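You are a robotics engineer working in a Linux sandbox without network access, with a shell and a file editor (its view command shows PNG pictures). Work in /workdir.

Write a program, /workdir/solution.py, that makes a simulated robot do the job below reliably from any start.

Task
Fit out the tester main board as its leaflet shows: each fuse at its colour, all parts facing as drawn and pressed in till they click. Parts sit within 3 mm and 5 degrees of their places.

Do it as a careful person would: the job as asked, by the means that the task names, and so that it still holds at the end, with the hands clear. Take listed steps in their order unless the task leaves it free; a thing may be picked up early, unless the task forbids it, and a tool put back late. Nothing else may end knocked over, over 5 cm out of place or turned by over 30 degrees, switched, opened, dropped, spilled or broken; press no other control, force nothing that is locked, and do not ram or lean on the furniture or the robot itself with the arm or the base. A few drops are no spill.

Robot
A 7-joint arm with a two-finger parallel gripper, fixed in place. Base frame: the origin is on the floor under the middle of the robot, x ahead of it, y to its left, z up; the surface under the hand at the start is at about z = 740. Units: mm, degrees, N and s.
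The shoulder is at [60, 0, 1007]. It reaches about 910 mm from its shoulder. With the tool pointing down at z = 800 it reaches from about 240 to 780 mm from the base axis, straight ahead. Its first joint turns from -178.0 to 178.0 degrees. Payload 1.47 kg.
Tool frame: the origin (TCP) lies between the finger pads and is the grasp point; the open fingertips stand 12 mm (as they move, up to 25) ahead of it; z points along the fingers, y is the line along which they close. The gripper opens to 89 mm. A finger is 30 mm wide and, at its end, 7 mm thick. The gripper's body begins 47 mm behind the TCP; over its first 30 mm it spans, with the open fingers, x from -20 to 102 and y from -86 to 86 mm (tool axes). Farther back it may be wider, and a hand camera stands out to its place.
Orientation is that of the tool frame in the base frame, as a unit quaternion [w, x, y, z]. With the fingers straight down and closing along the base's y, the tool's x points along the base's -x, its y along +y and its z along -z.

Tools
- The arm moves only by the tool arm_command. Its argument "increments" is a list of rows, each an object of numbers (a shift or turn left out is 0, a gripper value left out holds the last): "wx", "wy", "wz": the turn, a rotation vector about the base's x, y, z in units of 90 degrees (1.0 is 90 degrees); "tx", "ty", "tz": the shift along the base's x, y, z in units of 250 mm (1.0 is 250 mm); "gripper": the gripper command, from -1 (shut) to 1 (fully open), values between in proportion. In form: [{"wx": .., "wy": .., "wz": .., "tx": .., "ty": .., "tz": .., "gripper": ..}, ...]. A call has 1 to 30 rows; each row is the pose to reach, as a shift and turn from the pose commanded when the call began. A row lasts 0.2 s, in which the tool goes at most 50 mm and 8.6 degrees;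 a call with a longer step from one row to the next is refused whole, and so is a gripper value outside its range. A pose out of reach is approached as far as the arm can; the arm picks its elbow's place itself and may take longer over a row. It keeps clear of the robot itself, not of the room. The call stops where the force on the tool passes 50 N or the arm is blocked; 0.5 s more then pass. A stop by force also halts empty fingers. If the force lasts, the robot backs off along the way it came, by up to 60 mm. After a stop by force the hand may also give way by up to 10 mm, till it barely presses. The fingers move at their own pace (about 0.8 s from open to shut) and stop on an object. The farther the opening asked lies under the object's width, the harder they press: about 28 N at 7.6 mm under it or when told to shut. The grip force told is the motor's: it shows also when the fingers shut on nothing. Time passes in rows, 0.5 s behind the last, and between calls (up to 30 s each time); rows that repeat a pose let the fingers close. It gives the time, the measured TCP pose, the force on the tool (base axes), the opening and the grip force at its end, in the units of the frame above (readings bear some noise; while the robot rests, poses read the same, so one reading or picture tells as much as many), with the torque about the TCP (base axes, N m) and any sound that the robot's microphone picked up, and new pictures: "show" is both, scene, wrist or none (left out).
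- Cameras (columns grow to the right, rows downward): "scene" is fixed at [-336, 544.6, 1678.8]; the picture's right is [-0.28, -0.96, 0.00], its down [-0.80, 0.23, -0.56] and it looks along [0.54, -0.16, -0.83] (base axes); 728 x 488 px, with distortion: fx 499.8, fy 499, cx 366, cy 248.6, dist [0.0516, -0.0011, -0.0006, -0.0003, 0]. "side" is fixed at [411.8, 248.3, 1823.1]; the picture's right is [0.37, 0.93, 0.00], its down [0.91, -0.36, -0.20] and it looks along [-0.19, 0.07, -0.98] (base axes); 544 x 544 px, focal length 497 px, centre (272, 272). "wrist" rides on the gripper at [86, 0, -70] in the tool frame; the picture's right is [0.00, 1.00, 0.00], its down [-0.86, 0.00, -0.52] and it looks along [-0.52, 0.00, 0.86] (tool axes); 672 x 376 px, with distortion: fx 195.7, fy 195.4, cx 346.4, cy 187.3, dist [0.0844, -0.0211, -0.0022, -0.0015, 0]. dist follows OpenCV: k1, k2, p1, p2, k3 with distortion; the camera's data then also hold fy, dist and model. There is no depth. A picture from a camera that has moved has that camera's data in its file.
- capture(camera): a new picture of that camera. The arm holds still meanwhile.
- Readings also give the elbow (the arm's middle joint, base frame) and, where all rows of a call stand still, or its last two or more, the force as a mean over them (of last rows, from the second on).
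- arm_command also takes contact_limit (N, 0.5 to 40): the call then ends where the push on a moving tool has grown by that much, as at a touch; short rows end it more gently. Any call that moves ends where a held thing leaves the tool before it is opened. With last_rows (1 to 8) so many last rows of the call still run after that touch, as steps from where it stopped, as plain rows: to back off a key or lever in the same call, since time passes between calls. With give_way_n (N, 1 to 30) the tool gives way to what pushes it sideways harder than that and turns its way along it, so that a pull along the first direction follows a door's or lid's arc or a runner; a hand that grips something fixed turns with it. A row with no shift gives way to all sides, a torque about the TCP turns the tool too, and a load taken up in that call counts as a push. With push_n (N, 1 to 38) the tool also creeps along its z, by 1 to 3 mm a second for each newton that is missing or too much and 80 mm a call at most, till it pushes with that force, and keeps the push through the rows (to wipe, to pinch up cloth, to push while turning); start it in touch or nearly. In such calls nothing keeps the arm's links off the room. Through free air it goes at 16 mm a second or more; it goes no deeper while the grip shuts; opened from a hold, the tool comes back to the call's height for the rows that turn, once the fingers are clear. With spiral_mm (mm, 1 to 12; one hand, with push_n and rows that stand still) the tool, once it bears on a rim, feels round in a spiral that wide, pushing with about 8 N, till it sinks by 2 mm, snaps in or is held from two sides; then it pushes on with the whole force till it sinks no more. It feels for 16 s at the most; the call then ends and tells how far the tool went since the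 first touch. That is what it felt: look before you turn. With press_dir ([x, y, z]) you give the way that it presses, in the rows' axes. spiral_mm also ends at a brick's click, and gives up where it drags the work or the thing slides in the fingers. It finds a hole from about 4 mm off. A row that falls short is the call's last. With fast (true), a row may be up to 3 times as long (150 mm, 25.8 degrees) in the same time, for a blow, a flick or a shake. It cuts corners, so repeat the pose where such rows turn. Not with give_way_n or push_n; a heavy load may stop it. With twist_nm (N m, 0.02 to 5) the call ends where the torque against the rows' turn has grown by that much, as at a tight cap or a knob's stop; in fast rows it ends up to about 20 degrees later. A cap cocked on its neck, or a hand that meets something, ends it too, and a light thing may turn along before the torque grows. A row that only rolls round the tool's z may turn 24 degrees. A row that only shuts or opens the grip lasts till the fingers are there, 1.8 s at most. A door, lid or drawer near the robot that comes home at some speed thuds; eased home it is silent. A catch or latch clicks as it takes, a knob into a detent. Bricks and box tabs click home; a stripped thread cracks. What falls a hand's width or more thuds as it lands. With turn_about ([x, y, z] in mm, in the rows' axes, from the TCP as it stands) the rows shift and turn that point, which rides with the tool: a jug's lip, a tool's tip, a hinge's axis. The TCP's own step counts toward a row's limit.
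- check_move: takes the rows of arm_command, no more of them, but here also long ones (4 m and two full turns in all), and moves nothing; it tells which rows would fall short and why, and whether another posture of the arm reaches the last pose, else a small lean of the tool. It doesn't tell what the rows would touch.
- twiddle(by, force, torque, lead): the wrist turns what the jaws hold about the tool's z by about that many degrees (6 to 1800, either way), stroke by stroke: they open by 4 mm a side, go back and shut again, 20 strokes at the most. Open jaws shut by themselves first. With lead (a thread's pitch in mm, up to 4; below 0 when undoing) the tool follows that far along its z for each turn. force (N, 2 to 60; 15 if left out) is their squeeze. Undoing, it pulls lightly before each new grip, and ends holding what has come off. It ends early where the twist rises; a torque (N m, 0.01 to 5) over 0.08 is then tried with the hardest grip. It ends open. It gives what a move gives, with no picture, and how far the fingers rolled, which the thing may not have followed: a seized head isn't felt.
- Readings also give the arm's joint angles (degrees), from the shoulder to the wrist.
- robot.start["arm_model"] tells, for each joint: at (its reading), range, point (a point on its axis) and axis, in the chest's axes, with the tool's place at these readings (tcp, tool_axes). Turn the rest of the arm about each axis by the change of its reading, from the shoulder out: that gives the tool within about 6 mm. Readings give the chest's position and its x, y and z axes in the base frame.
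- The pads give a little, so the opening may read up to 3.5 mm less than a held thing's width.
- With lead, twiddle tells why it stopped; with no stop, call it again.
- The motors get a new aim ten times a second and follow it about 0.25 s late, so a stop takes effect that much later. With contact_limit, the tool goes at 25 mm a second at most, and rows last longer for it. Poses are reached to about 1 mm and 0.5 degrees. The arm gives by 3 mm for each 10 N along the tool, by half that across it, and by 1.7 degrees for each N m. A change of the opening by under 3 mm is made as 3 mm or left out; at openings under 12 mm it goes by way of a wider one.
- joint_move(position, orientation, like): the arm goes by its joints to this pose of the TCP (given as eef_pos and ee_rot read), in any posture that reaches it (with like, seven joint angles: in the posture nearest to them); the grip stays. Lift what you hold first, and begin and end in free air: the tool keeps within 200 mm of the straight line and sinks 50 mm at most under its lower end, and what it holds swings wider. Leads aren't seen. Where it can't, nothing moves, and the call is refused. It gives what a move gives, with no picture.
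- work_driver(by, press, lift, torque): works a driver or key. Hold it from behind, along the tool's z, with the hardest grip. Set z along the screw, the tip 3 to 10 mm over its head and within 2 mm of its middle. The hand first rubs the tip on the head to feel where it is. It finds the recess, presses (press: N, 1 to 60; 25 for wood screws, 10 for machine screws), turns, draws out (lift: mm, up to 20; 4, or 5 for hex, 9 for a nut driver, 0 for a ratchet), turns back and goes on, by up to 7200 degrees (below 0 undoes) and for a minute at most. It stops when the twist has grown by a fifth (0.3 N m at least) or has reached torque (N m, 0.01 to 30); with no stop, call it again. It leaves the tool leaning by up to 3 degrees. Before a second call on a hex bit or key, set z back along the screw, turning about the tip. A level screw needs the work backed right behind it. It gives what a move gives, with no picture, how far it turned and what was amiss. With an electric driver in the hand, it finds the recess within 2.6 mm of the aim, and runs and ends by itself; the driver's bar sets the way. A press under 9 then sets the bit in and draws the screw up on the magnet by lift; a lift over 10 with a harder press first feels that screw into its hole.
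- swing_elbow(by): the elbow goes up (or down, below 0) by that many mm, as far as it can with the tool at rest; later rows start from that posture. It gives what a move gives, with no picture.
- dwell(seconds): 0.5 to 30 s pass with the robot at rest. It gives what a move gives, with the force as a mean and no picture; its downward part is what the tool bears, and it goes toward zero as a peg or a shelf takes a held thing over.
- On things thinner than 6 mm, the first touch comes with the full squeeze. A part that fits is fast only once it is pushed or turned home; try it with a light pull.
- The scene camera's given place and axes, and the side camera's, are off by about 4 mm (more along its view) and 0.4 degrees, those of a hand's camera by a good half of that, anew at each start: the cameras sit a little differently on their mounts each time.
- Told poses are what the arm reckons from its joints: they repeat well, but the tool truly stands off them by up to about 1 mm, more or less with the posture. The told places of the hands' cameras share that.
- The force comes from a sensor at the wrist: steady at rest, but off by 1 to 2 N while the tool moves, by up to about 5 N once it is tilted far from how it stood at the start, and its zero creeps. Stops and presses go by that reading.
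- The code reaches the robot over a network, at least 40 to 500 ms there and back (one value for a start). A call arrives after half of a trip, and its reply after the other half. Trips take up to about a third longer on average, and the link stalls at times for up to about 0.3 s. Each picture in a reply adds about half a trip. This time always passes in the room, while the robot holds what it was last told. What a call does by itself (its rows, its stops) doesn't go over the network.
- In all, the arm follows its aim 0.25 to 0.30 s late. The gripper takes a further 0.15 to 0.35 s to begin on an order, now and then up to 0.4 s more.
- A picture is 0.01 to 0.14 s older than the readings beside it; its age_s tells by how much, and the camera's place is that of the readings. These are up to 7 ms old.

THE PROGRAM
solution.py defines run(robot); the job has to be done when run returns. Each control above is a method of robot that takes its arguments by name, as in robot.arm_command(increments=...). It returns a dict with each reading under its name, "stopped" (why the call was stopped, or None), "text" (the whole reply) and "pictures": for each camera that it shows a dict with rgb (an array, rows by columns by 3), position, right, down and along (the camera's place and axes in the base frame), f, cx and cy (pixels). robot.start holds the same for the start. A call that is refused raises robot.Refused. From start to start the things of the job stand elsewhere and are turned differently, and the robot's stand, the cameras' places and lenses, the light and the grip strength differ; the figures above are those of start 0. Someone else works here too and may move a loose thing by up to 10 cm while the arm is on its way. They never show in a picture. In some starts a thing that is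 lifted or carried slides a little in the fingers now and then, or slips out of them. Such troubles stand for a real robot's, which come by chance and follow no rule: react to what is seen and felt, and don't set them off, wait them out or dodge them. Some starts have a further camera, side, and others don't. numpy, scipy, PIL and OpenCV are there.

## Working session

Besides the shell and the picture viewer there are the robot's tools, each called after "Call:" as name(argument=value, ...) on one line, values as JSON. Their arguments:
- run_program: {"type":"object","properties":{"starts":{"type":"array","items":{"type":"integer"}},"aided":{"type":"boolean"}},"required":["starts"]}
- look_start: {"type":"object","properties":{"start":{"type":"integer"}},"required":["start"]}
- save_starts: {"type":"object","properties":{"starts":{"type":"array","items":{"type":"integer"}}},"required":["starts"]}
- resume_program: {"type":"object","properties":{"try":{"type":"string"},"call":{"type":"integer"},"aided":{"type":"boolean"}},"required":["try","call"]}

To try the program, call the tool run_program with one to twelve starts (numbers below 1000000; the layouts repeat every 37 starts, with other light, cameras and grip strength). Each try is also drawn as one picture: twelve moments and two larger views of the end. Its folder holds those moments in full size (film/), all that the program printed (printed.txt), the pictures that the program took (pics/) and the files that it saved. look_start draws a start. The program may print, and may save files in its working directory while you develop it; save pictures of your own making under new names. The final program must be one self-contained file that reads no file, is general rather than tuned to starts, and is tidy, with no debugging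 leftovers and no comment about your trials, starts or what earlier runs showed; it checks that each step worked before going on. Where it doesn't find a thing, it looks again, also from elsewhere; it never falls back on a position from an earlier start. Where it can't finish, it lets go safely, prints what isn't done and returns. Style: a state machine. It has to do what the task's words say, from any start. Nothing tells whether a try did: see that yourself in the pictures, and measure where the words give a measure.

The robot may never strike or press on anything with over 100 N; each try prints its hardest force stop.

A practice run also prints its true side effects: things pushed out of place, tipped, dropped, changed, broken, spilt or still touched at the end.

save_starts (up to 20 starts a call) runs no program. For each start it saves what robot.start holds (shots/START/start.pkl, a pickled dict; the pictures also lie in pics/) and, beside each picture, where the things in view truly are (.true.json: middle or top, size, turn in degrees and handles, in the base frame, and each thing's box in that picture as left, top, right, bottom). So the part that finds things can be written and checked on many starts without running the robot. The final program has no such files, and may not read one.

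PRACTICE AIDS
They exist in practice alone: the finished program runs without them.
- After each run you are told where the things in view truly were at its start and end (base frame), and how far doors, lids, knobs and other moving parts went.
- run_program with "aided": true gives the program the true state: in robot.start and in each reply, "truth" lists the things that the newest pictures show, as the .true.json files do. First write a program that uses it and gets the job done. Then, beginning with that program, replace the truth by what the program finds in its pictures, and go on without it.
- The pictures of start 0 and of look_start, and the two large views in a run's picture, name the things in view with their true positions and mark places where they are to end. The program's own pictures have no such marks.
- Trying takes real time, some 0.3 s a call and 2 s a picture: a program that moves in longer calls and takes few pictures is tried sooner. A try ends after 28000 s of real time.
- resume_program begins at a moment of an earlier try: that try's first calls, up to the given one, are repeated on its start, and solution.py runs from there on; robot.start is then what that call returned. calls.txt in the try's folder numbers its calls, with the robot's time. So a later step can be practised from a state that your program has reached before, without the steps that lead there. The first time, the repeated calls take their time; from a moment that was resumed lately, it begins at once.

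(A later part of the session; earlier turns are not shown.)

View /tmp/m0.png

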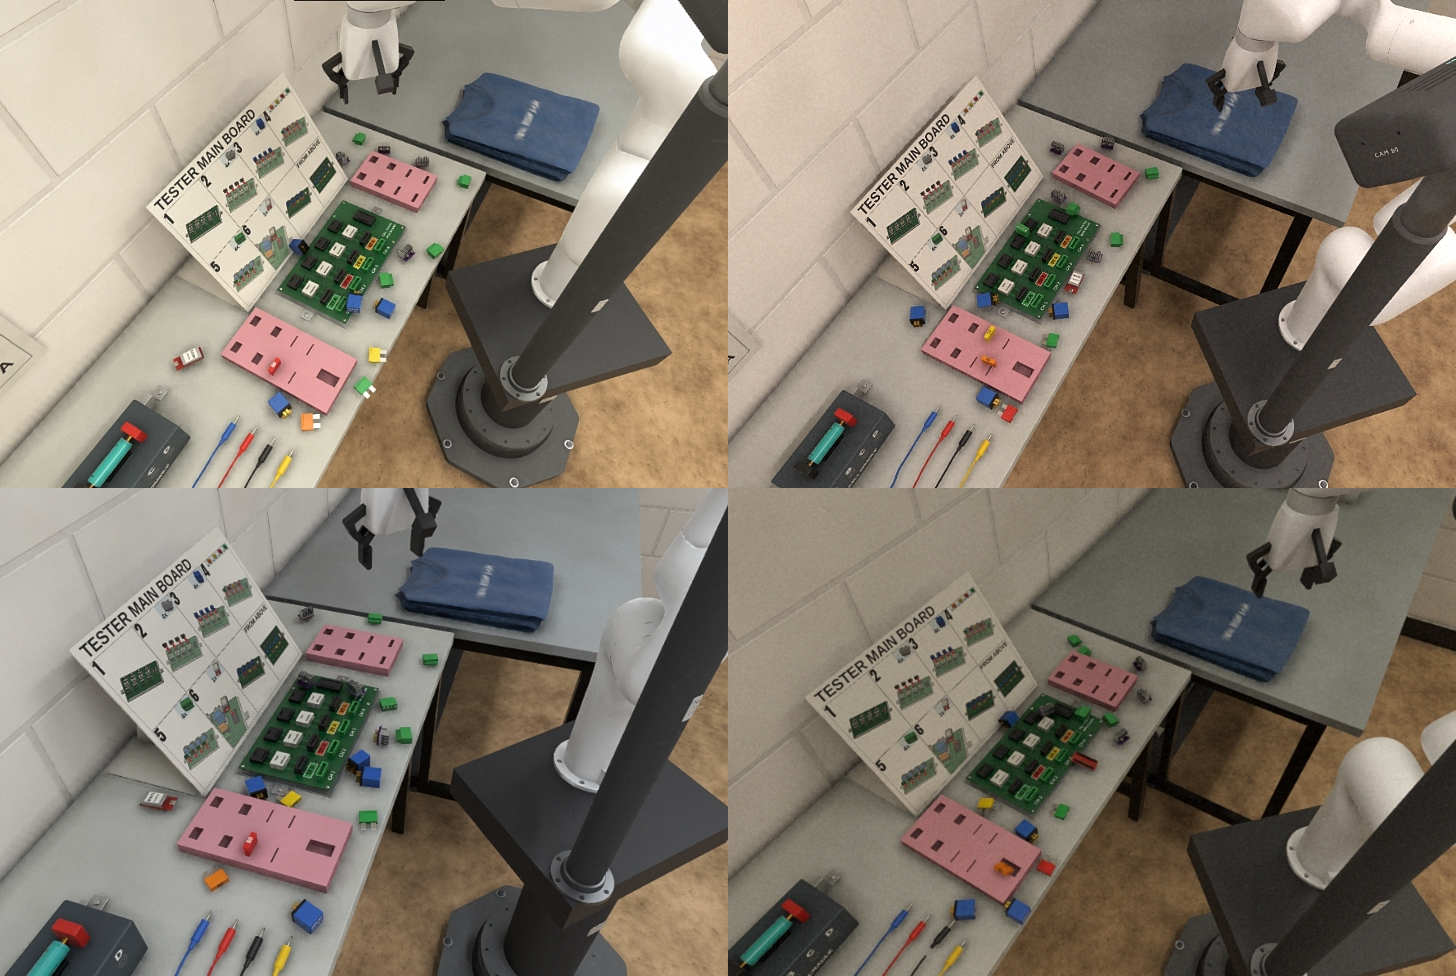

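View /tmp/m1.png

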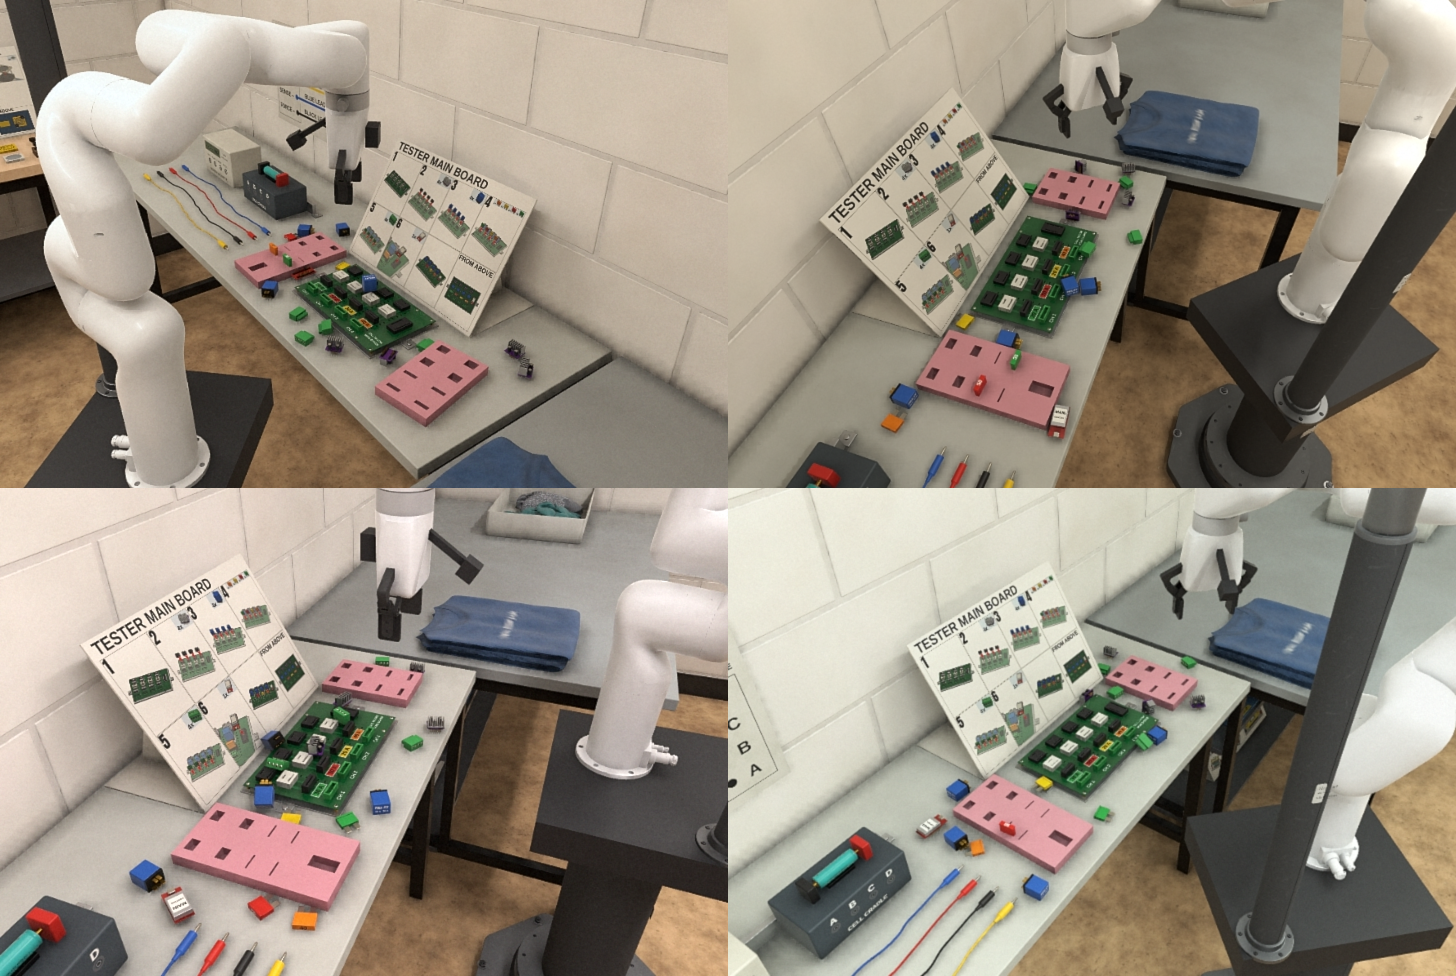

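View /tmp/m2.png

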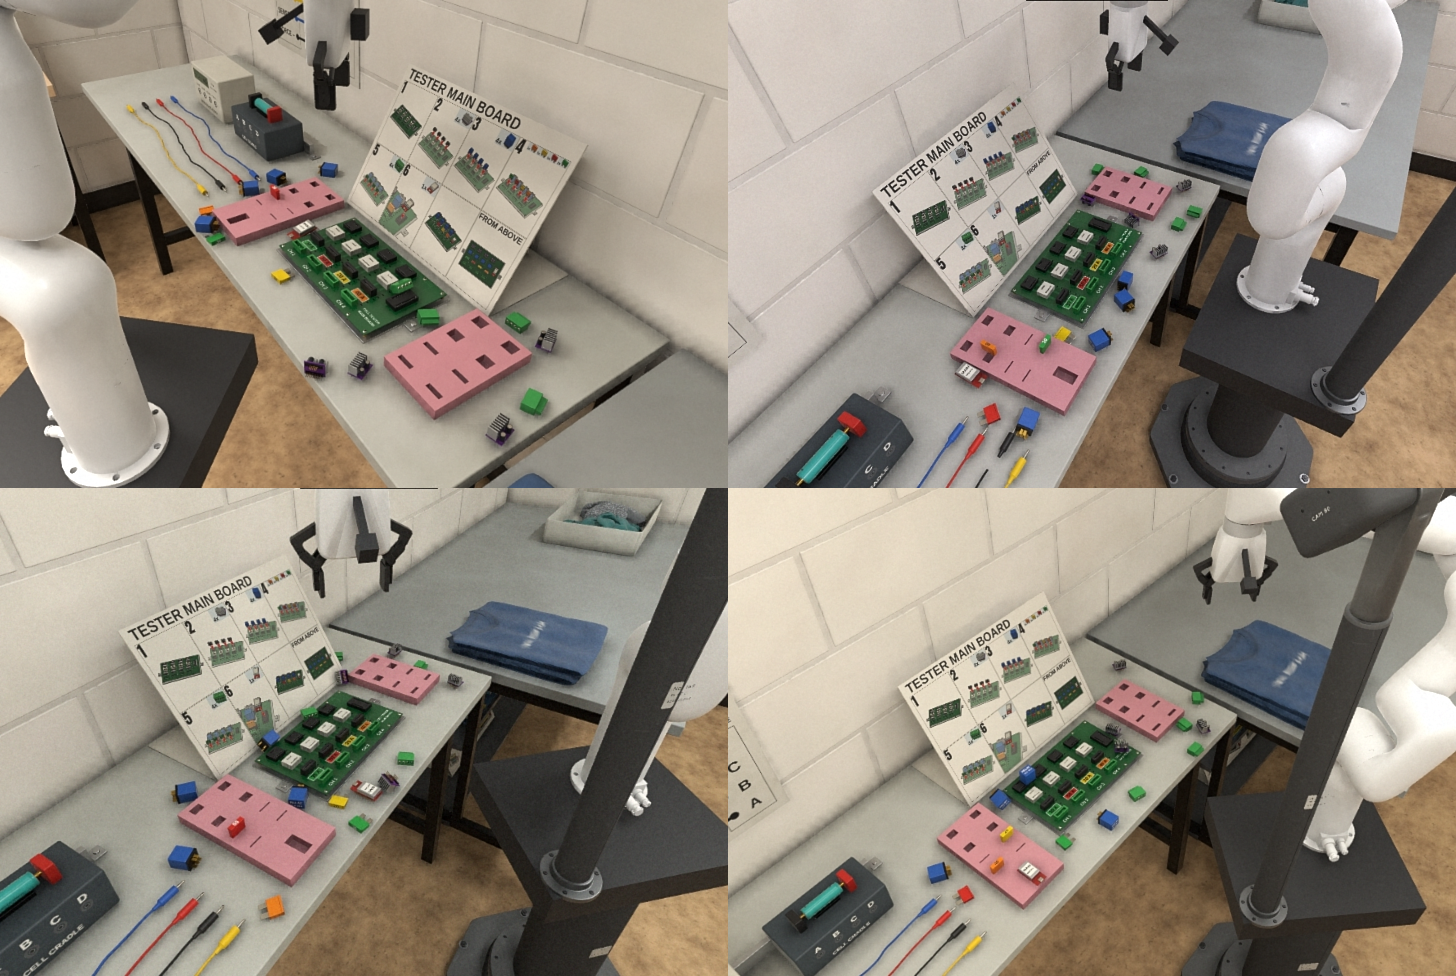

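Call:
save_starts(starts=[20,21,22,23,24,25,26])

```text
shots/20: start.pkl, pics/000_scene.true.json, pics/000_wrist.true.json, pics/000_side.true.json
shots/21: start.pkl, pics/000_scene.true.json, pics/000_wrist.true.json, pics/000_side.true.json
shots/22: start.pkl, pics/000_scene.true.json, pics/000_wrist.true.json, pics/000_side.true.json
shots/23: start.pkl, pics/000_scene.true.json, pics/000_wrist.true.json, pics/000_side.true.json
shots/24: start.pkl, pics/000_scene.true.json, pics/000_wrist.true.json, pics/000_side.true.json
shots/25: start.pkl, pics/000_scene.true.json, pics/000_wrist.true.json, pics/000_side.true.json
shots/26: start.pkl, pics/000_scene.true.json, pics/000_wrist.true.json, pics/000_side.true.json
```

```bash
mkdir -p /workdir/dev; cd /workdir/dev; cat > geo.py <<'EOF'
import numpy as np, cv2, json, pickle
def load_cam(path):
    c=json.load(open(path.replace('.png','.json')))
    c={k:(np.array(v,float) if isinstance(v,list) else v) for k,v in c.items()}
    c['rgb']=cv2.imread(path)[:,:,::-1].copy()
    return c
def K(c): return np.array([[c['f'],0,c['cx']],[0,c.get('fy',c['f']),c['cy']],[0,0,1.]])
def D(c): return np.array(c.get('dist',np.zeros(5)),float)
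def Rc(c): return np.array([c['right'],c['down'],c['along']],float)
def rays(c,uv):
    uv=np.array(uv,float).reshape(-1,1,2)
    n=cv2.undistortPointsIter(uv,K(c),D(c),None,None,(3,50,1e-9)).reshape(-1,2)
    return np.c_[n,np.ones(len(n))]@Rc(c)
def onz(c,uv,z):
    d=rays(c,uv); p=c['position']
    return p+d*((z-p[2])/d[:,2])[:,None]
def proj(c,P):
    q=(np.array(P,float).reshape(-1,3)-c['position'])@Rc(c).T
    return cv2.projectPoints(q,np.zeros(3),np.zeros(3),K(c),D(c))[0].reshape(-1,2)
def tri(obs):
    A=np.zeros((3,3));b=np.zeros(3)
    for c,uv in obs:
        d=rays(c,[uv])[0];d/=np.linalg.norm(d)
        M=np.eye(3)-np.outer(d,d);A+=M;b+=M@c['position']
    return np.linalg.solve(A,b)
EOF
python3 -c "
from geo import *
a=load_cam('../shots/0/pics/000_scene.png');b=load_cam('../shots/0/pics/000_side.png')
print(onz(a,[[341,200],[411,221],[346,326],[276,292]],754))
print(tri([(a,(146,206)),(b,(515,206))]),tri([(a,(284,72)),(b,(477,448))]),tri([(a,(247,310)),(b,(410,208))]),tri([(a,(349,178)),(b,(372,410))]))
print(onz(a,[[250,307],[357,360],[332,405],[221,350]],760))
print(onz(a,[[368,152],[437,176],[420,206],[350,180]],760))
"
```

```text
[[414.48783085 389.62484335 754.        ]
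 [308.52728    249.61358382 754.        ]
 [ 93.15035662 462.45852337 754.        ]
 [209.86494787 583.80841317 754.        ]]
[300.91704288 755.64761442 989.65948417] [627.41535523 481.35307456 989.67526231] [185.21411557 657.30404249 762.44022085] [543.65172878 380.87242221 708.26620546]
[[186.49607    640.80184106 760.        ]
 [ 15.48045723 460.91178732 760.        ]
 [-54.38804358 527.60710166 760.        ]
 [109.1781622  708.49387387 760.        ]]
[[543.19318668 284.97710944 760.        ]
 [417.64886203 145.30359561 760.        ]
 [340.32815761 216.82894096 760.        ]
 [464.56485649 353.67480331 760.        ]]
```

```bash
cd /workdir; cat > dev/mot.py <<'EOF'
import numpy as np, cv2, pickle, os
from scipy.spatial.transform import Rotation as Rot
def quat_R(q): return Rot.from_quat([q[1],q[2],q[3],q[0]]).as_matrix()
def Rz(a): return Rot.from_euler('z',a,degrees=True).as_matrix()
def Ry(a): return Rot.from_euler('y',a,degrees=True).as_matrix()
def Rx(a): return Rot.from_euler('x',a,degrees=True).as_matrix()
DOWN=np.diag([-1.,1,-1])
CAM=np.array([86,0,-70.])
class Arm:
    def __init__(s,robot):
        s.r=robot; s.last=robot.start
        s.p=np.array(s.last['eef_pos'],float); s.R=quat_R(s.last['ee_rot']); s.n=0
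    def move(s,p=None,R=None,grip=None,step=45,turn=8,hold=0,**kw):
        p=s.p if p is None else np.array(p,float); R=s.R if R is None else R
        while True:
            d=p-s.p; w=Rot.from_matrix(R@s.R.T).as_rotvec(degrees=True)
            n=int(max(1,np.ceil(np.linalg.norm(d)/step),np.ceil(np.linalg.norm(w)/turn)))
            m=min(n,30-hold)
            rows=[]
            for i in list(range(1,m+1))+[m]*hold:
                f=i/n
                row=dict(zip(('tx','ty','tz','wx','wy','wz'),map(float,np.r_[d*f/250,w*f/90])))
                if grip is not None: row['gripper']=grip
                rows.append(row)
            k=dict(kw)
            if m<n: k.pop('show',None)
            s.last=s.r.arm_command(increments=rows,**k)
            s.p=s.p+d*m/n; s.R=Rot.from_rotvec(w*m/n,degrees=True).as_matrix()@s.R
            err=np.linalg.norm(np.array(s.last['eef_pos'])-s.p)
            if s.last['stopped'] or err>3:
                print('STOP',s.last['stopped'],err,s.last['text'])
                s.p=np.array(s.last['eef_pos'],float); s.R=quat_R(s.last['ee_rot'])
                return s.last
            if m==n: return s.last
    def cam_to(s,c,R,**kw):
        return s.move(np.array(c)-R@CAM,R,**kw)
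EOF
cat dev/mot.py > solution.py; cat >> solution.py <<'EOF'
def run(robot):
    print(os.getcwd(), os.listdir('.'), os.path.exists('/workdir/dev/mot.py'), [a for a in dir(robot) if not a.startswith('_')])
    print(robot.start.get('truth'))
    a=Arm(robot)
    u=np.array([.707,-.707,0]); v=np.array([.707,.707,0]); z=np.array([0,0,1.])
    C=np.array([255,420,754.])
    R0=Rz(45)@DOWN
    r=a.move(C+z*250-v*40,R0,show='both'); print(r['text']); print(r.get('truth'))
    up=np.array([0.36,0.36,0.86]); n=np.array([-.61,-.61,.51]); L=np.array([410,565,870.])
    R1=Rz(45)@Ry(-28)@DOWN
    print(R1@np.array([-.52,0,.86]))
    for h,dd in ((60,165),(-45,175)):
        for x in (-150,-50,50,150):
            r=a.cam_to(L+n*dd+u*x+up*h,R1,show='wrist',hold=1); print(r['eef_pos'],r['joint angles'])
    R2=Rz(45)@Ry(31)@DOWN
    r=a.move(C+z*150,R0)
    for x in (100,0,-100):
        r=a.move(C+z*70+u*x+v*20,R0,show='wrist',hold=1); print(r['eef_pos'],r['joint angles'])
    for x in (-100,0,100):
        r=a.cam_to(C+z*170+u*x-v*10,R2,show='wrist',hold=1); print(r['eef_pos'],r['joint angles'])
EOF
```

```text
(no output)
```

Call:
run_program(starts=[0], aided=true)

```text
start 0: the program ran to its end; ended at 31 s after 16 calls; force stops 0; side effects: none; picture: runs/004_start0/film.png
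truly, at the start (base frame, mm): load module middle [226.0, 291.0, 754.0], turned 120.0 degrees; load module middle [549.0, 242.0, 754.0], turned 73.0 degrees; load module middle [547.0, 352.0, 754.0], turned -160.0 degrees; load module middle [479.0, 163.0, 754.0], turned -102.0 degrees; blue relay middle [114.0, 381.0, 751.0], turned -46.0 degrees; blue relay middle [-26.0, 624.0, 751.0], turned 116.0 degrees; blue relay middle [305.0, 516.0, 763.0], turned 45.0 degrees; blue relay middle [139.0, 436.0, 765.0], turned -117.0 degrees; green blade fuse middle [-35.0, 465.0, 744.0], turned 119.0 degrees; red blade fuse middle [45.0, 620.0, 765.0], turned -45.0 degrees; yellow blade fuse middle [20.0, 424.0, 744.0], turned 160.0 degrees; orange blade fuse middle [-66.0, 579.0, 744.0], turned 170.0 degrees; green terminal block middle [611.0, 292.0, 747.0], turned -37.0 degrees; green terminal block middle [220.0, 227.0, 747.0], turned -65.0 degrees; green terminal block middle [177.0, 355.0, 747.0], turned 172.0 degrees; green terminal block middle [392.0, 85.0, 747.0], turned -37.0 degrees
truly, at the end (base frame, mm): load module middle [226.0, 291.0, 754.0], turned 120.0 degrees; load module middle [549.0, 242.0, 754.0], turned 73.0 degrees; load module middle [547.0, 352.0, 754.0], turned -160.0 degrees; load module middle [479.0, 163.0, 754.0], turned -102.0 degrees; blue relay middle [114.0, 381.0, 751.0], turned -46.0 degrees; blue relay middle [-26.0, 624.0, 751.0], turned 116.0 degrees; blue relay middle [305.0, 516.0, 763.0], turned 45.0 degrees; blue relay middle [139.0, 436.0, 765.0], turned -117.0 degrees; green blade fuse middle [-35.0, 465.0, 744.0], turned 119.0 degrees; red blade fuse middle [45.0, 620.0, 765.0], turned -45.0 degrees; yellow blade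 fuse middle [20.0, 424.0, 744.0], turned 160.0 degrees; orange blade fuse middle [-66.0, 579.0, 744.0], turned 170.0 degrees; green terminal block middle [611.0, 292.0, 747.0], turned -37.0 degrees; green terminal block middle [220.0, 227.0, 747.0], turned -65.0 degrees; green terminal block middle [177.0, 355.0, 747.0], turned 172.0 degrees; green terminal block middle [392.0, 85.0, 747.0], turned -37.0 degrees
lt': 90, 'foot_top_z': [740.0, 762.0]}, {'name': 'blue relay', 'centre': [305.0, 516.0, 763.0], 'size': [28.0, 22.0, 42.0], 'yaw': 45.0, 'tilt': 120, 'foot_top_z': [741.0, 786.0]}, {'name': 'blue relay', 'centre': [139.0, 436.0, 765.0], 'size': [28.0, 22.0, 42.0], 'yaw': -117.0, 'tilt': 90, 'foot_top_z': [754.0, 776.0]}, {'name': 'green blade fuse', 'centre': [-35.0, 465.0, 744.0], 'size': [29.0, 9.0, 34.0], 'yaw': 119.0, 'tilt': 87, 'foot_top_z': [738.0, 749.0]}, {'name': 'red blade fuse', 'centre': [45.0, 620.0, 765.0], 'size': [29.0, 9.0, 34.0], 'yaw': -45.0, 'tilt': 0, 'foot_top_z': [747.0, 782.0]}, {'name': 'yellow blade fuse', 'centre': [20.0, 424.0, 744.0], 'size': [29.0, 9.0, 34.0], 'yaw': 160.0, 'tilt': 87, 'foot_top_z': [738.0, 749.0]}, {'name': 'orange blade fuse', 'centre': [-66.0, 579.0, 744.0], 'size': [29.0, 9.0, 34.0], 'yaw': 170.0, 'tilt': 87, 'foot_top_z': [738.0, 749.0]}, {'name': 'green terminal block', 'centre': [611.0, 292.0, 747.0], 'size': [31.0, 15.0, 28.0], 'yaw': -37.0, 'tilt': 90, 'foot_top_z': [740.0, 755.0]}, {'name': 'green terminal block', 'centre': [220.0, 227.0, 747.0], 'size': [31.0, 15.0, 28.0], 'yaw': -65.0, 'tilt': 90, 'foot_top_z': [740.0, 755.0]}, {'name': 'green terminal block', 'centre': [177.0, 355.0, 747.0], 'size': [31.0, 15.0, 28.0], 'yaw': 172.0, 'tilt': 90, 'foot_top_z': [740.0, 755.0]}, {'name': 'green terminal block',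 'centre': [392.0, 85.0, 747.0], 'size': [31.0, 15.0, 28.0], 'yaw': -37.0, 'tilt': 90, 'foot_top_z': [740.0, 755.0]}]
[ 0.61014709  0.61014709 -0.51520972]
[301.5, 668.2, 983.6] [63.9, 30.8, 12.3, 81.8, -27.0, 45.7, -136.6]
[372.8, 597.8, 984.5] [52.7, 22.4, 13.5, 95.1, -22.8, 38.4, -146.0]
[443.4, 527.0, 983.9] [41.4, 17.4, 14.8, 102.9, -16.1, 33.4, -159.2]
[514.3, 456.3, 983.8] [30.4, 15.8, 16.0, 105.7, -7.9, 31.3, -174.6]
[257.9, 624.4, 898.9] [65.3, 25.8, 10.6, 102.9, -35.6, 31.4, -123.7]
[328.8, 553.5, 898.9] [54.2, 18.4, 11.3, 114.9, -32.4, 23.4, -133.7]
[399.4, 482.9, 899.4] [41.2, 13.8, 13.6, 122.7, -24.6, 17.5, -149.6]
[470.4, 412.2, 898.2] [26.1, 12.6, 18.4, 125.8, -12.2, 14.6, -170.7]
[339.8, 362.5, 823.6] [34.0, 11.1, 18.4, 129.9, -5.3, 39.8, -168.8]
[268.3, 434.2, 824.0] [42.3, 15.4, 22.5, 124.6, -8.7, 41.6, -154.4]
[198.6, 504.4, 823.9] [51.5, 22.8, 24.6, 114.7, -13.0, 45.3, -141.3]
[203.8, 509.2, 819.4] [51.4, 47.5, 25.7, 76.7, -4.2, 86.9, -149.6]
[275.1, 438.6, 819.8] [42.6, 39.9, 23.0, 88.1, -4.7, 84.1, -158.8]
[345.3, 367.8, 819.8] [34.0, 36.0, 20.8, 93.6, -7.3, 83.3, -167.7]
```

```bash
cd /workdir; ls -R runs/004_start0 | head -70; cut -c1-400 runs/004_start0/printed.txt | head -20; cat runs/004_start0/calls.txt | cut -c1-200 | head; python3 -c "
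from PIL import Image
import glob
f=sorted(glob.glob('runs/004_start0/pics/*wrist.png'));print(f)
"
```

```text
runs/004_start0:
calls.txt
film
film.png
pics
printed.txt
solution.py

runs/004_start0/film:
00_0s.png
01_2s.png
02_2s.png
03_8s.png
04_15s.png
05_15s.png
06_21s.png
07_21s.png
08_26s.png
09_31s.png
10_31s.png
11_31s.png

runs/004_start0/pics:
000_scene.json
000_scene.png
000_side.json
000_side.png
000_wrist.json
000_wrist.png
001_scene.json
001_scene.png
001_wrist.json
001_wrist.png
002_wrist.json
002_wrist.png
003_wrist.json
003_wrist.png
004_wrist.json
004_wrist.png
006_wrist.json
006_wrist.png
007_wrist.json
007_wrist.png
008_wrist.json
008_wrist.png
010_wrist.json
010_wrist.png
011_wrist.json
011_wrist.png
014_wrist.json
014_wrist.png
015_wrist.json
015_wrist.png
016_wrist.json
016_wrist.png
018_wrist.json
018_wrist.png
019_wrist.json
019_wrist.png
020_wrist.json
020_wrist.png
/workdir/runs/004_start0 ['.link', 'solution.py', 'printed.txt', 'pics'] True ['Refused', 'start']
[{'name': 'load module', 'centre': [226.0, 291.0, 754.0], 'size': [32.0, 24.0, 28.0], 'yaw': 120.0, 'tilt': 0, 'foot_top_z': [740.0, 768.0]}, {'name': 'load module', 'centre': [549.0, 242.0, 754.0], 'size': [32.0, 24.0, 28.0], 'yaw': 73.0, 'tilt': 0, 'foot_top_z': [740.0, 768.0]}, {'name': 'load module', 'centre': [547.0, 352.0, 754.0], 'size': [32.0, 24.0, 28.0], 'yaw': -160.0, 'tilt': 0, 'foot_t
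time: 2.0
eef_pos: [225.9, 391.3, 1004.0]
ee_rot: [0.001, -0.384, 0.923, 0.0]
contact_force: [-0.2, 0.3, 0.0]
torque: [-0.02, 0.0, 0.0]
grip_width: 88.8
grasp_force: 0.0
joint angles: [51.5, -10.1, 14.5, 121.4, 2.6, 68.5, -160.3]
elbow: [49.0, 7.0, 1304.0]
joints allow a turn about the tool's z of: [340.0, -10.0]
chest position: [0.1, 0.1, 1007.0]
chest axes: [[1.0, 0.0, 0.0], [0.0, 1.0, 0.0], [0.0, 0.0, 1.0]]
[{'name': 'load module', 'centre': [226.0, 291.0, 754.0], 'size': [32.0, 24.0, 28.0], 'yaw': 120.0, 'tilt': 0, 'foot_top_z': [740.0, 768.0]}, {'name': 'load module', 'centre': [549.0, 242.0, 754.0], 'size': [32.0, 24.0, 28.0], 'yaw': 73.0, 'tilt': 0, 'foot_top_z': [740.0, 768.0]}, {'name': 'load module', 'centre': [547.0, 352.0, 754.0], 'size': [32.0, 24.0, 28.0], 'yaw': -160.0, 'tilt': 0, 'foot_t
[ 0.61014709  0.61014709 -0.51520972]
[301.5, 668.2, 983.6] [63.9, 30.8, 12.3, 81.8, -27.0, 45.7, -136.6]
[372.8, 597.8, 984.5] [52.7, 22.4, 13.5, 95.1, -22.8, 38.4, -146.0]
[443.4, 527.0, 983.9] [41.4, 17.4, 14.8, 102.9, -16.1, 33.4, -159.2]
[514.3, 456.3, 983.8] [30.4, 15.8, 16.0, 105.7, -7.9, 31.3, -174.6]
1 2.0 s arm_command
2 4.9 s arm_command
3 6.6 s arm_command
4 8.4 s arm_command
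5 10.3 s arm_command
6 13.2 s arm_command
7 15.0 s arm_command
8 16.9 s arm_command
9 18.6 s arm_command
10 20.6 s arm_command
['runs/004_start0/pics/000_wrist.png', 'runs/004_start0/pics/001_wrist.png', 'runs/004_start0/pics/002_wrist.png', 'runs/004_start0/pics/003_wrist.png', 'runs/004_start0/pics/004_wrist.png', 'runs/004_start0/pics/006_wrist.png', 'runs/004_start0/pics/007_wrist.png', 'runs/004_start0/pics/008_wrist.png', 'runs/004_start0/pics/010_wrist.png', 'runs/004_start0/pics/011_wrist.png', 'runs/004_start0/pics/014_wrist.png', 'runs/004_start0/pics/015_wrist.png', 'runs/004_start0/pics/016_wrist.png', 'runs/004_start0/pics/018_wrist.png', 'runs/004_start0/pics/019_wrist.png', 'runs/004_start0/pics/020_wrist.png']
```

View /workdir/runs/004_start0/film.png

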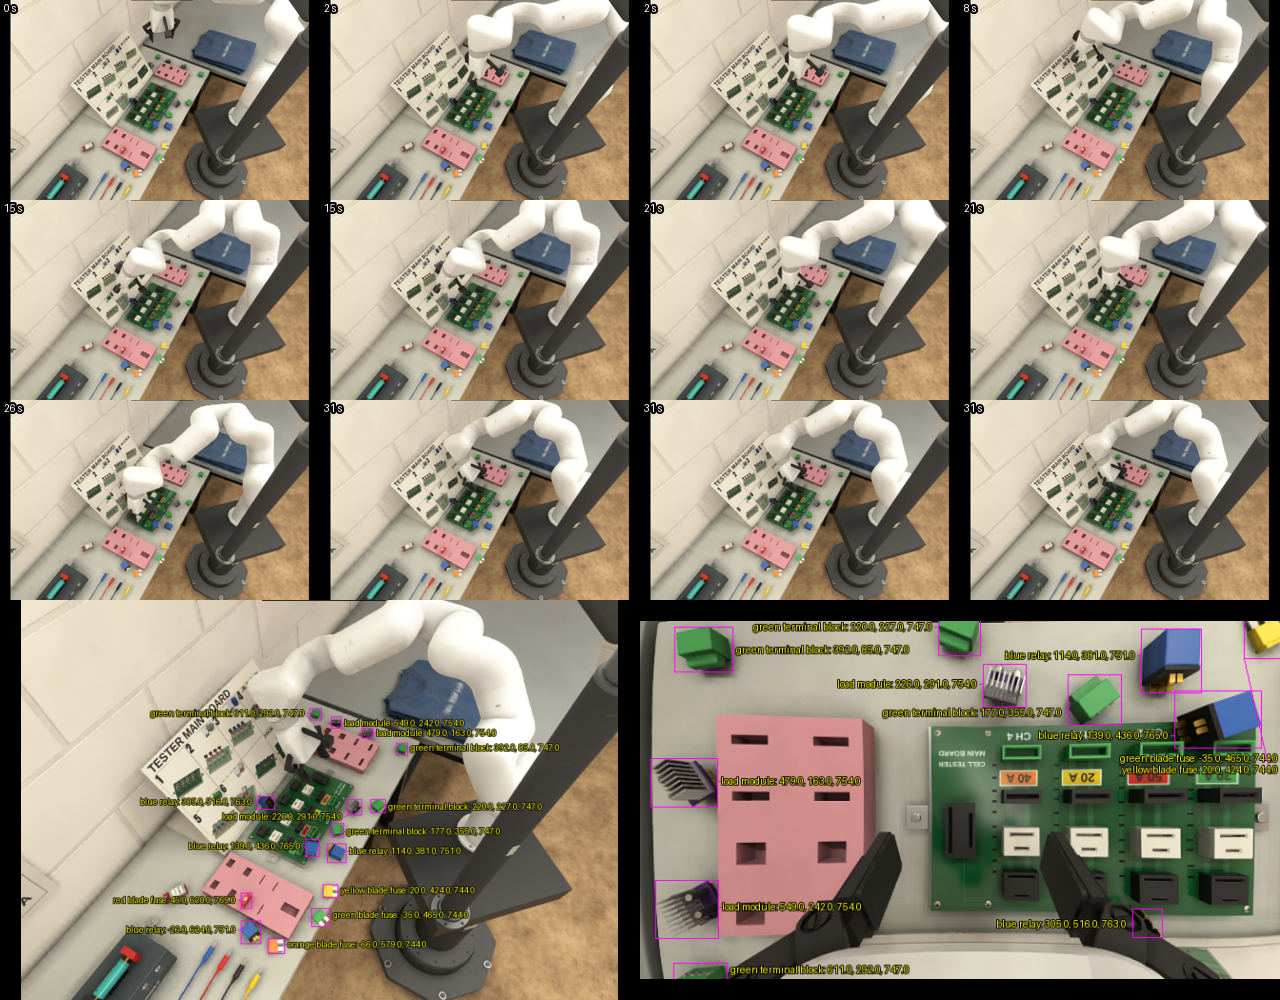

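```bash
cd /workdir/dev; cat > leaf.py <<'EOF'
from geo import *
u=np.array([.707,-.707,0]);up=np.array([0.36,0.36,0.86]); L=np.array([410,565,870.])
def ortho(c,O,a,b,w,h,s):
    X,Y=np.meshgrid((np.arange(int(w*s))/s-w/2),(np.arange(int(h*s))/s-h/2))
    P=O+X[...,None]*a-Y[...,None]*b
    uv=proj(c,P.reshape(-1,3)).reshape(*X.shape,2).astype(np.float32)
    return cv2.remap(c['rgb'],uv[...,0],uv[...,1],cv2.INTER_CUBIC)
if __name__=='__main__':
    ims=[]
    for n in (2,3,4,6,7,8,10,11):
        c=load_cam(f'../runs/004_start0/pics/{n:03d}_wrist.png')
        im=c['rgb'][::-1,::-1][110:376,190:460]
        ims.append(cv2.resize(im,None,fx=2.6,fy=2.6,interpolation=cv2.INTER_CUBIC))
    cv2.imwrite('/tmp/a.png',np.vstack([np.hstack(ims[:2]),np.hstack(ims[2:4])])[...,::-1])
    cv2.imwrite('/tmp/b.png',np.vstack([np.hstack(ims[4:6]),np.hstack(ims[6:])])[...,::-1])
EOF
python3 leaf.py
```

```text
(no output)
```

View /tmp/a.png

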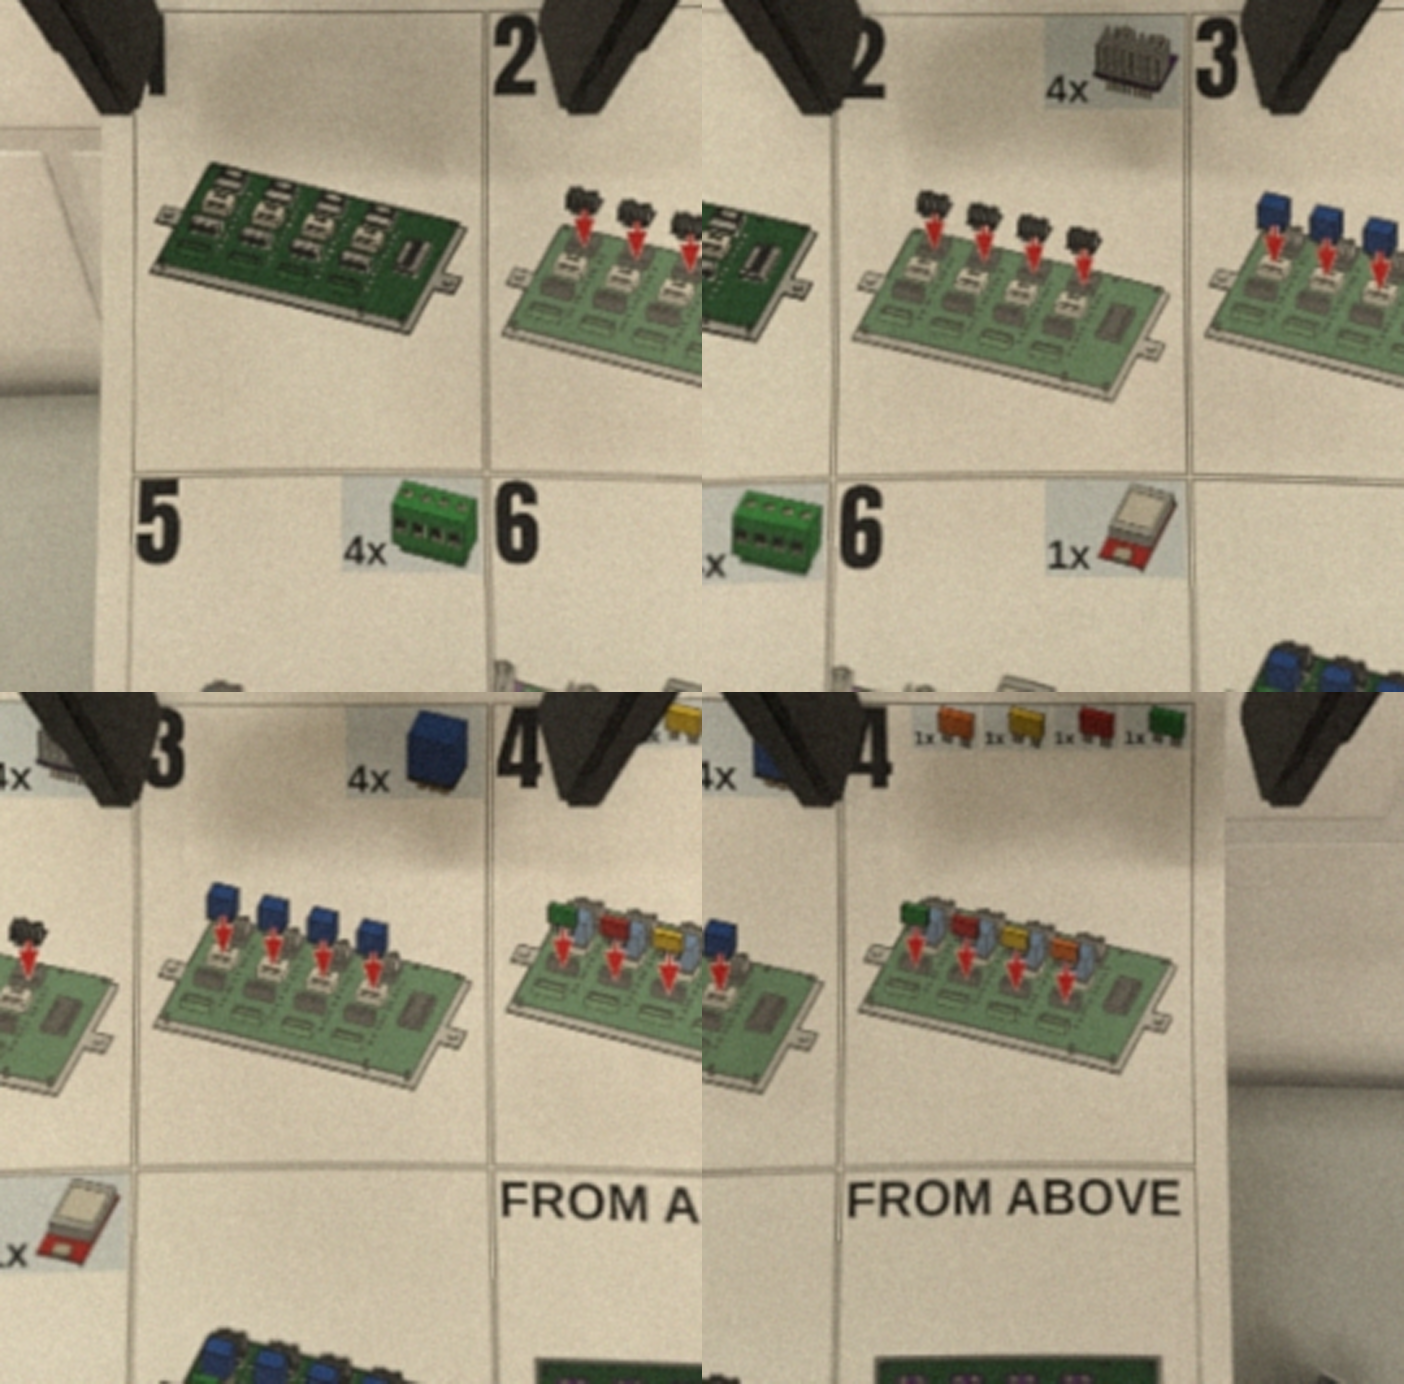

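View /tmp/b.png

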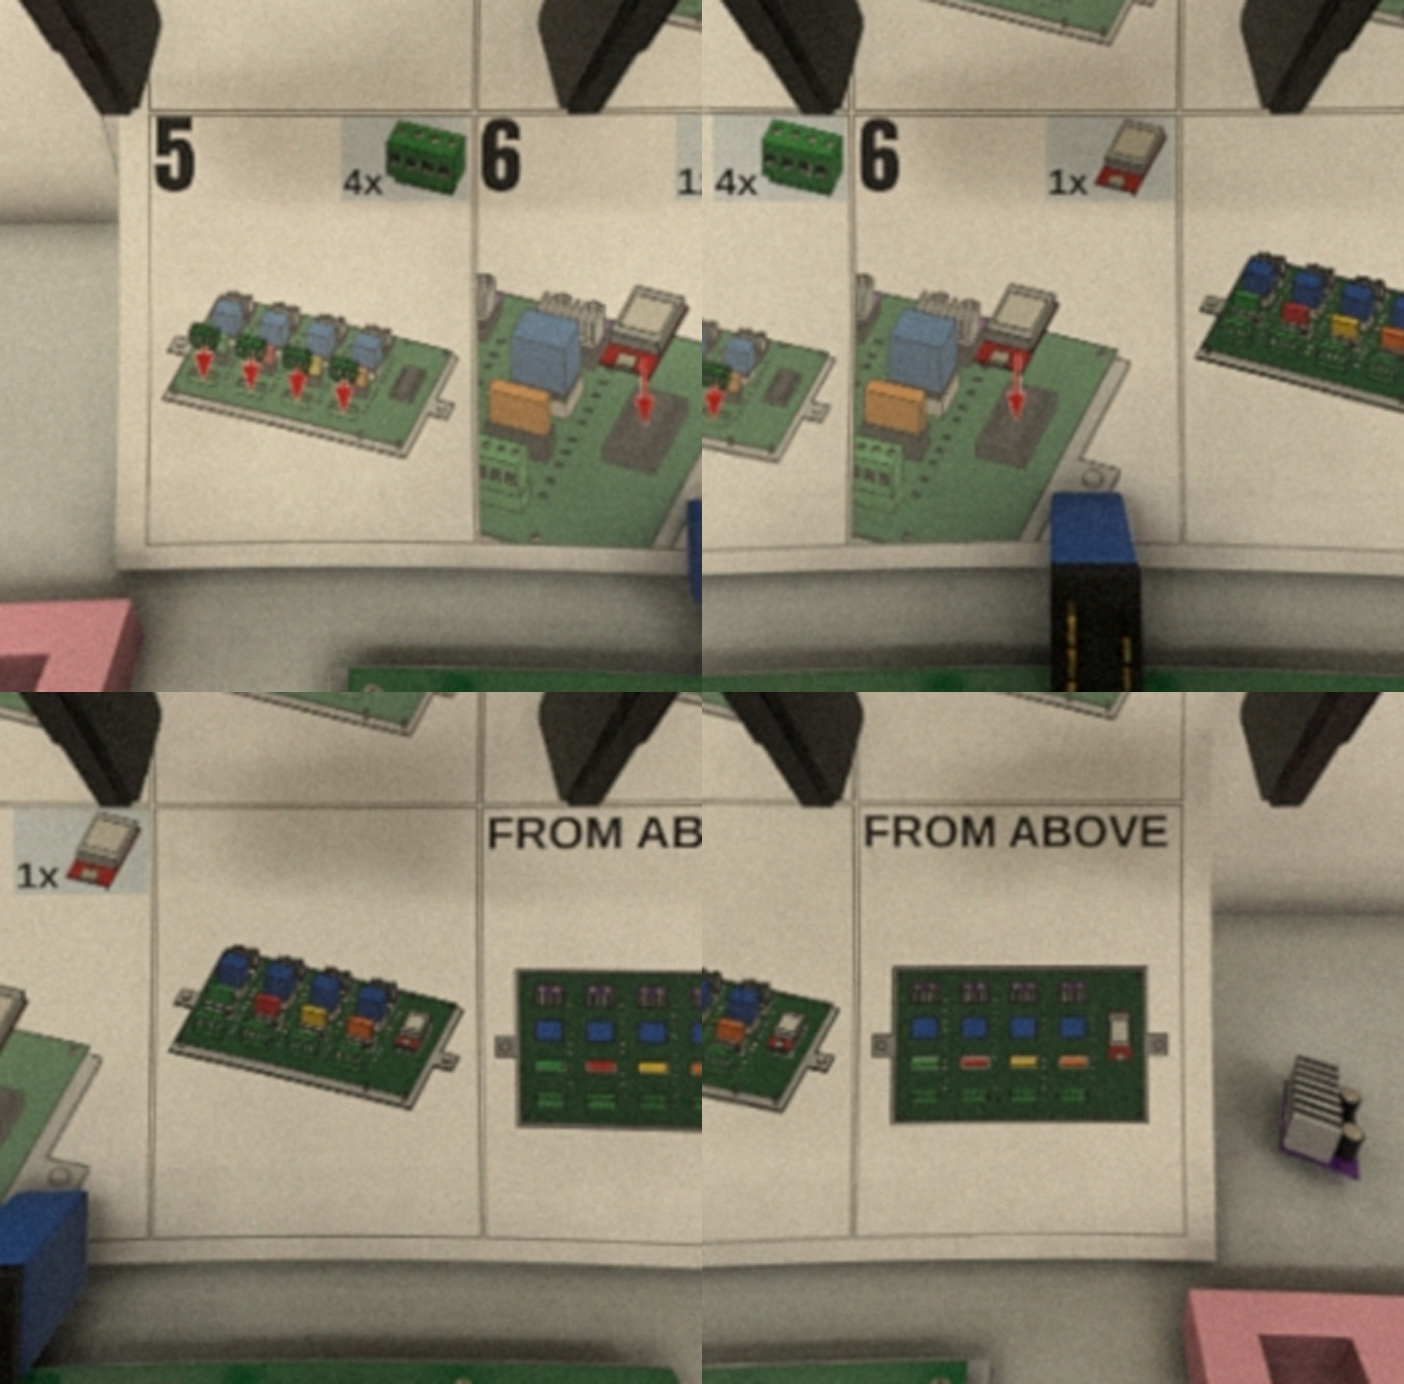

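```bash
cd /workdir/dev; python3 -c "
from geo import *
ims=[]
for n in (19,15):
    c=load_cam(f'../runs/004_start0/pics/{n:03d}_wrist.png')
    im=c['rgb'][::-1,::-1][30:]
    ims.append(cv2.resize(im,None,fx=2.2,fy=2.2,interpolation=cv2.INTER_CUBIC))
cv2.imwrite('/tmp/a.png',np.vstack(ims)[...,::-1])
"
```

```text
(no output)
```

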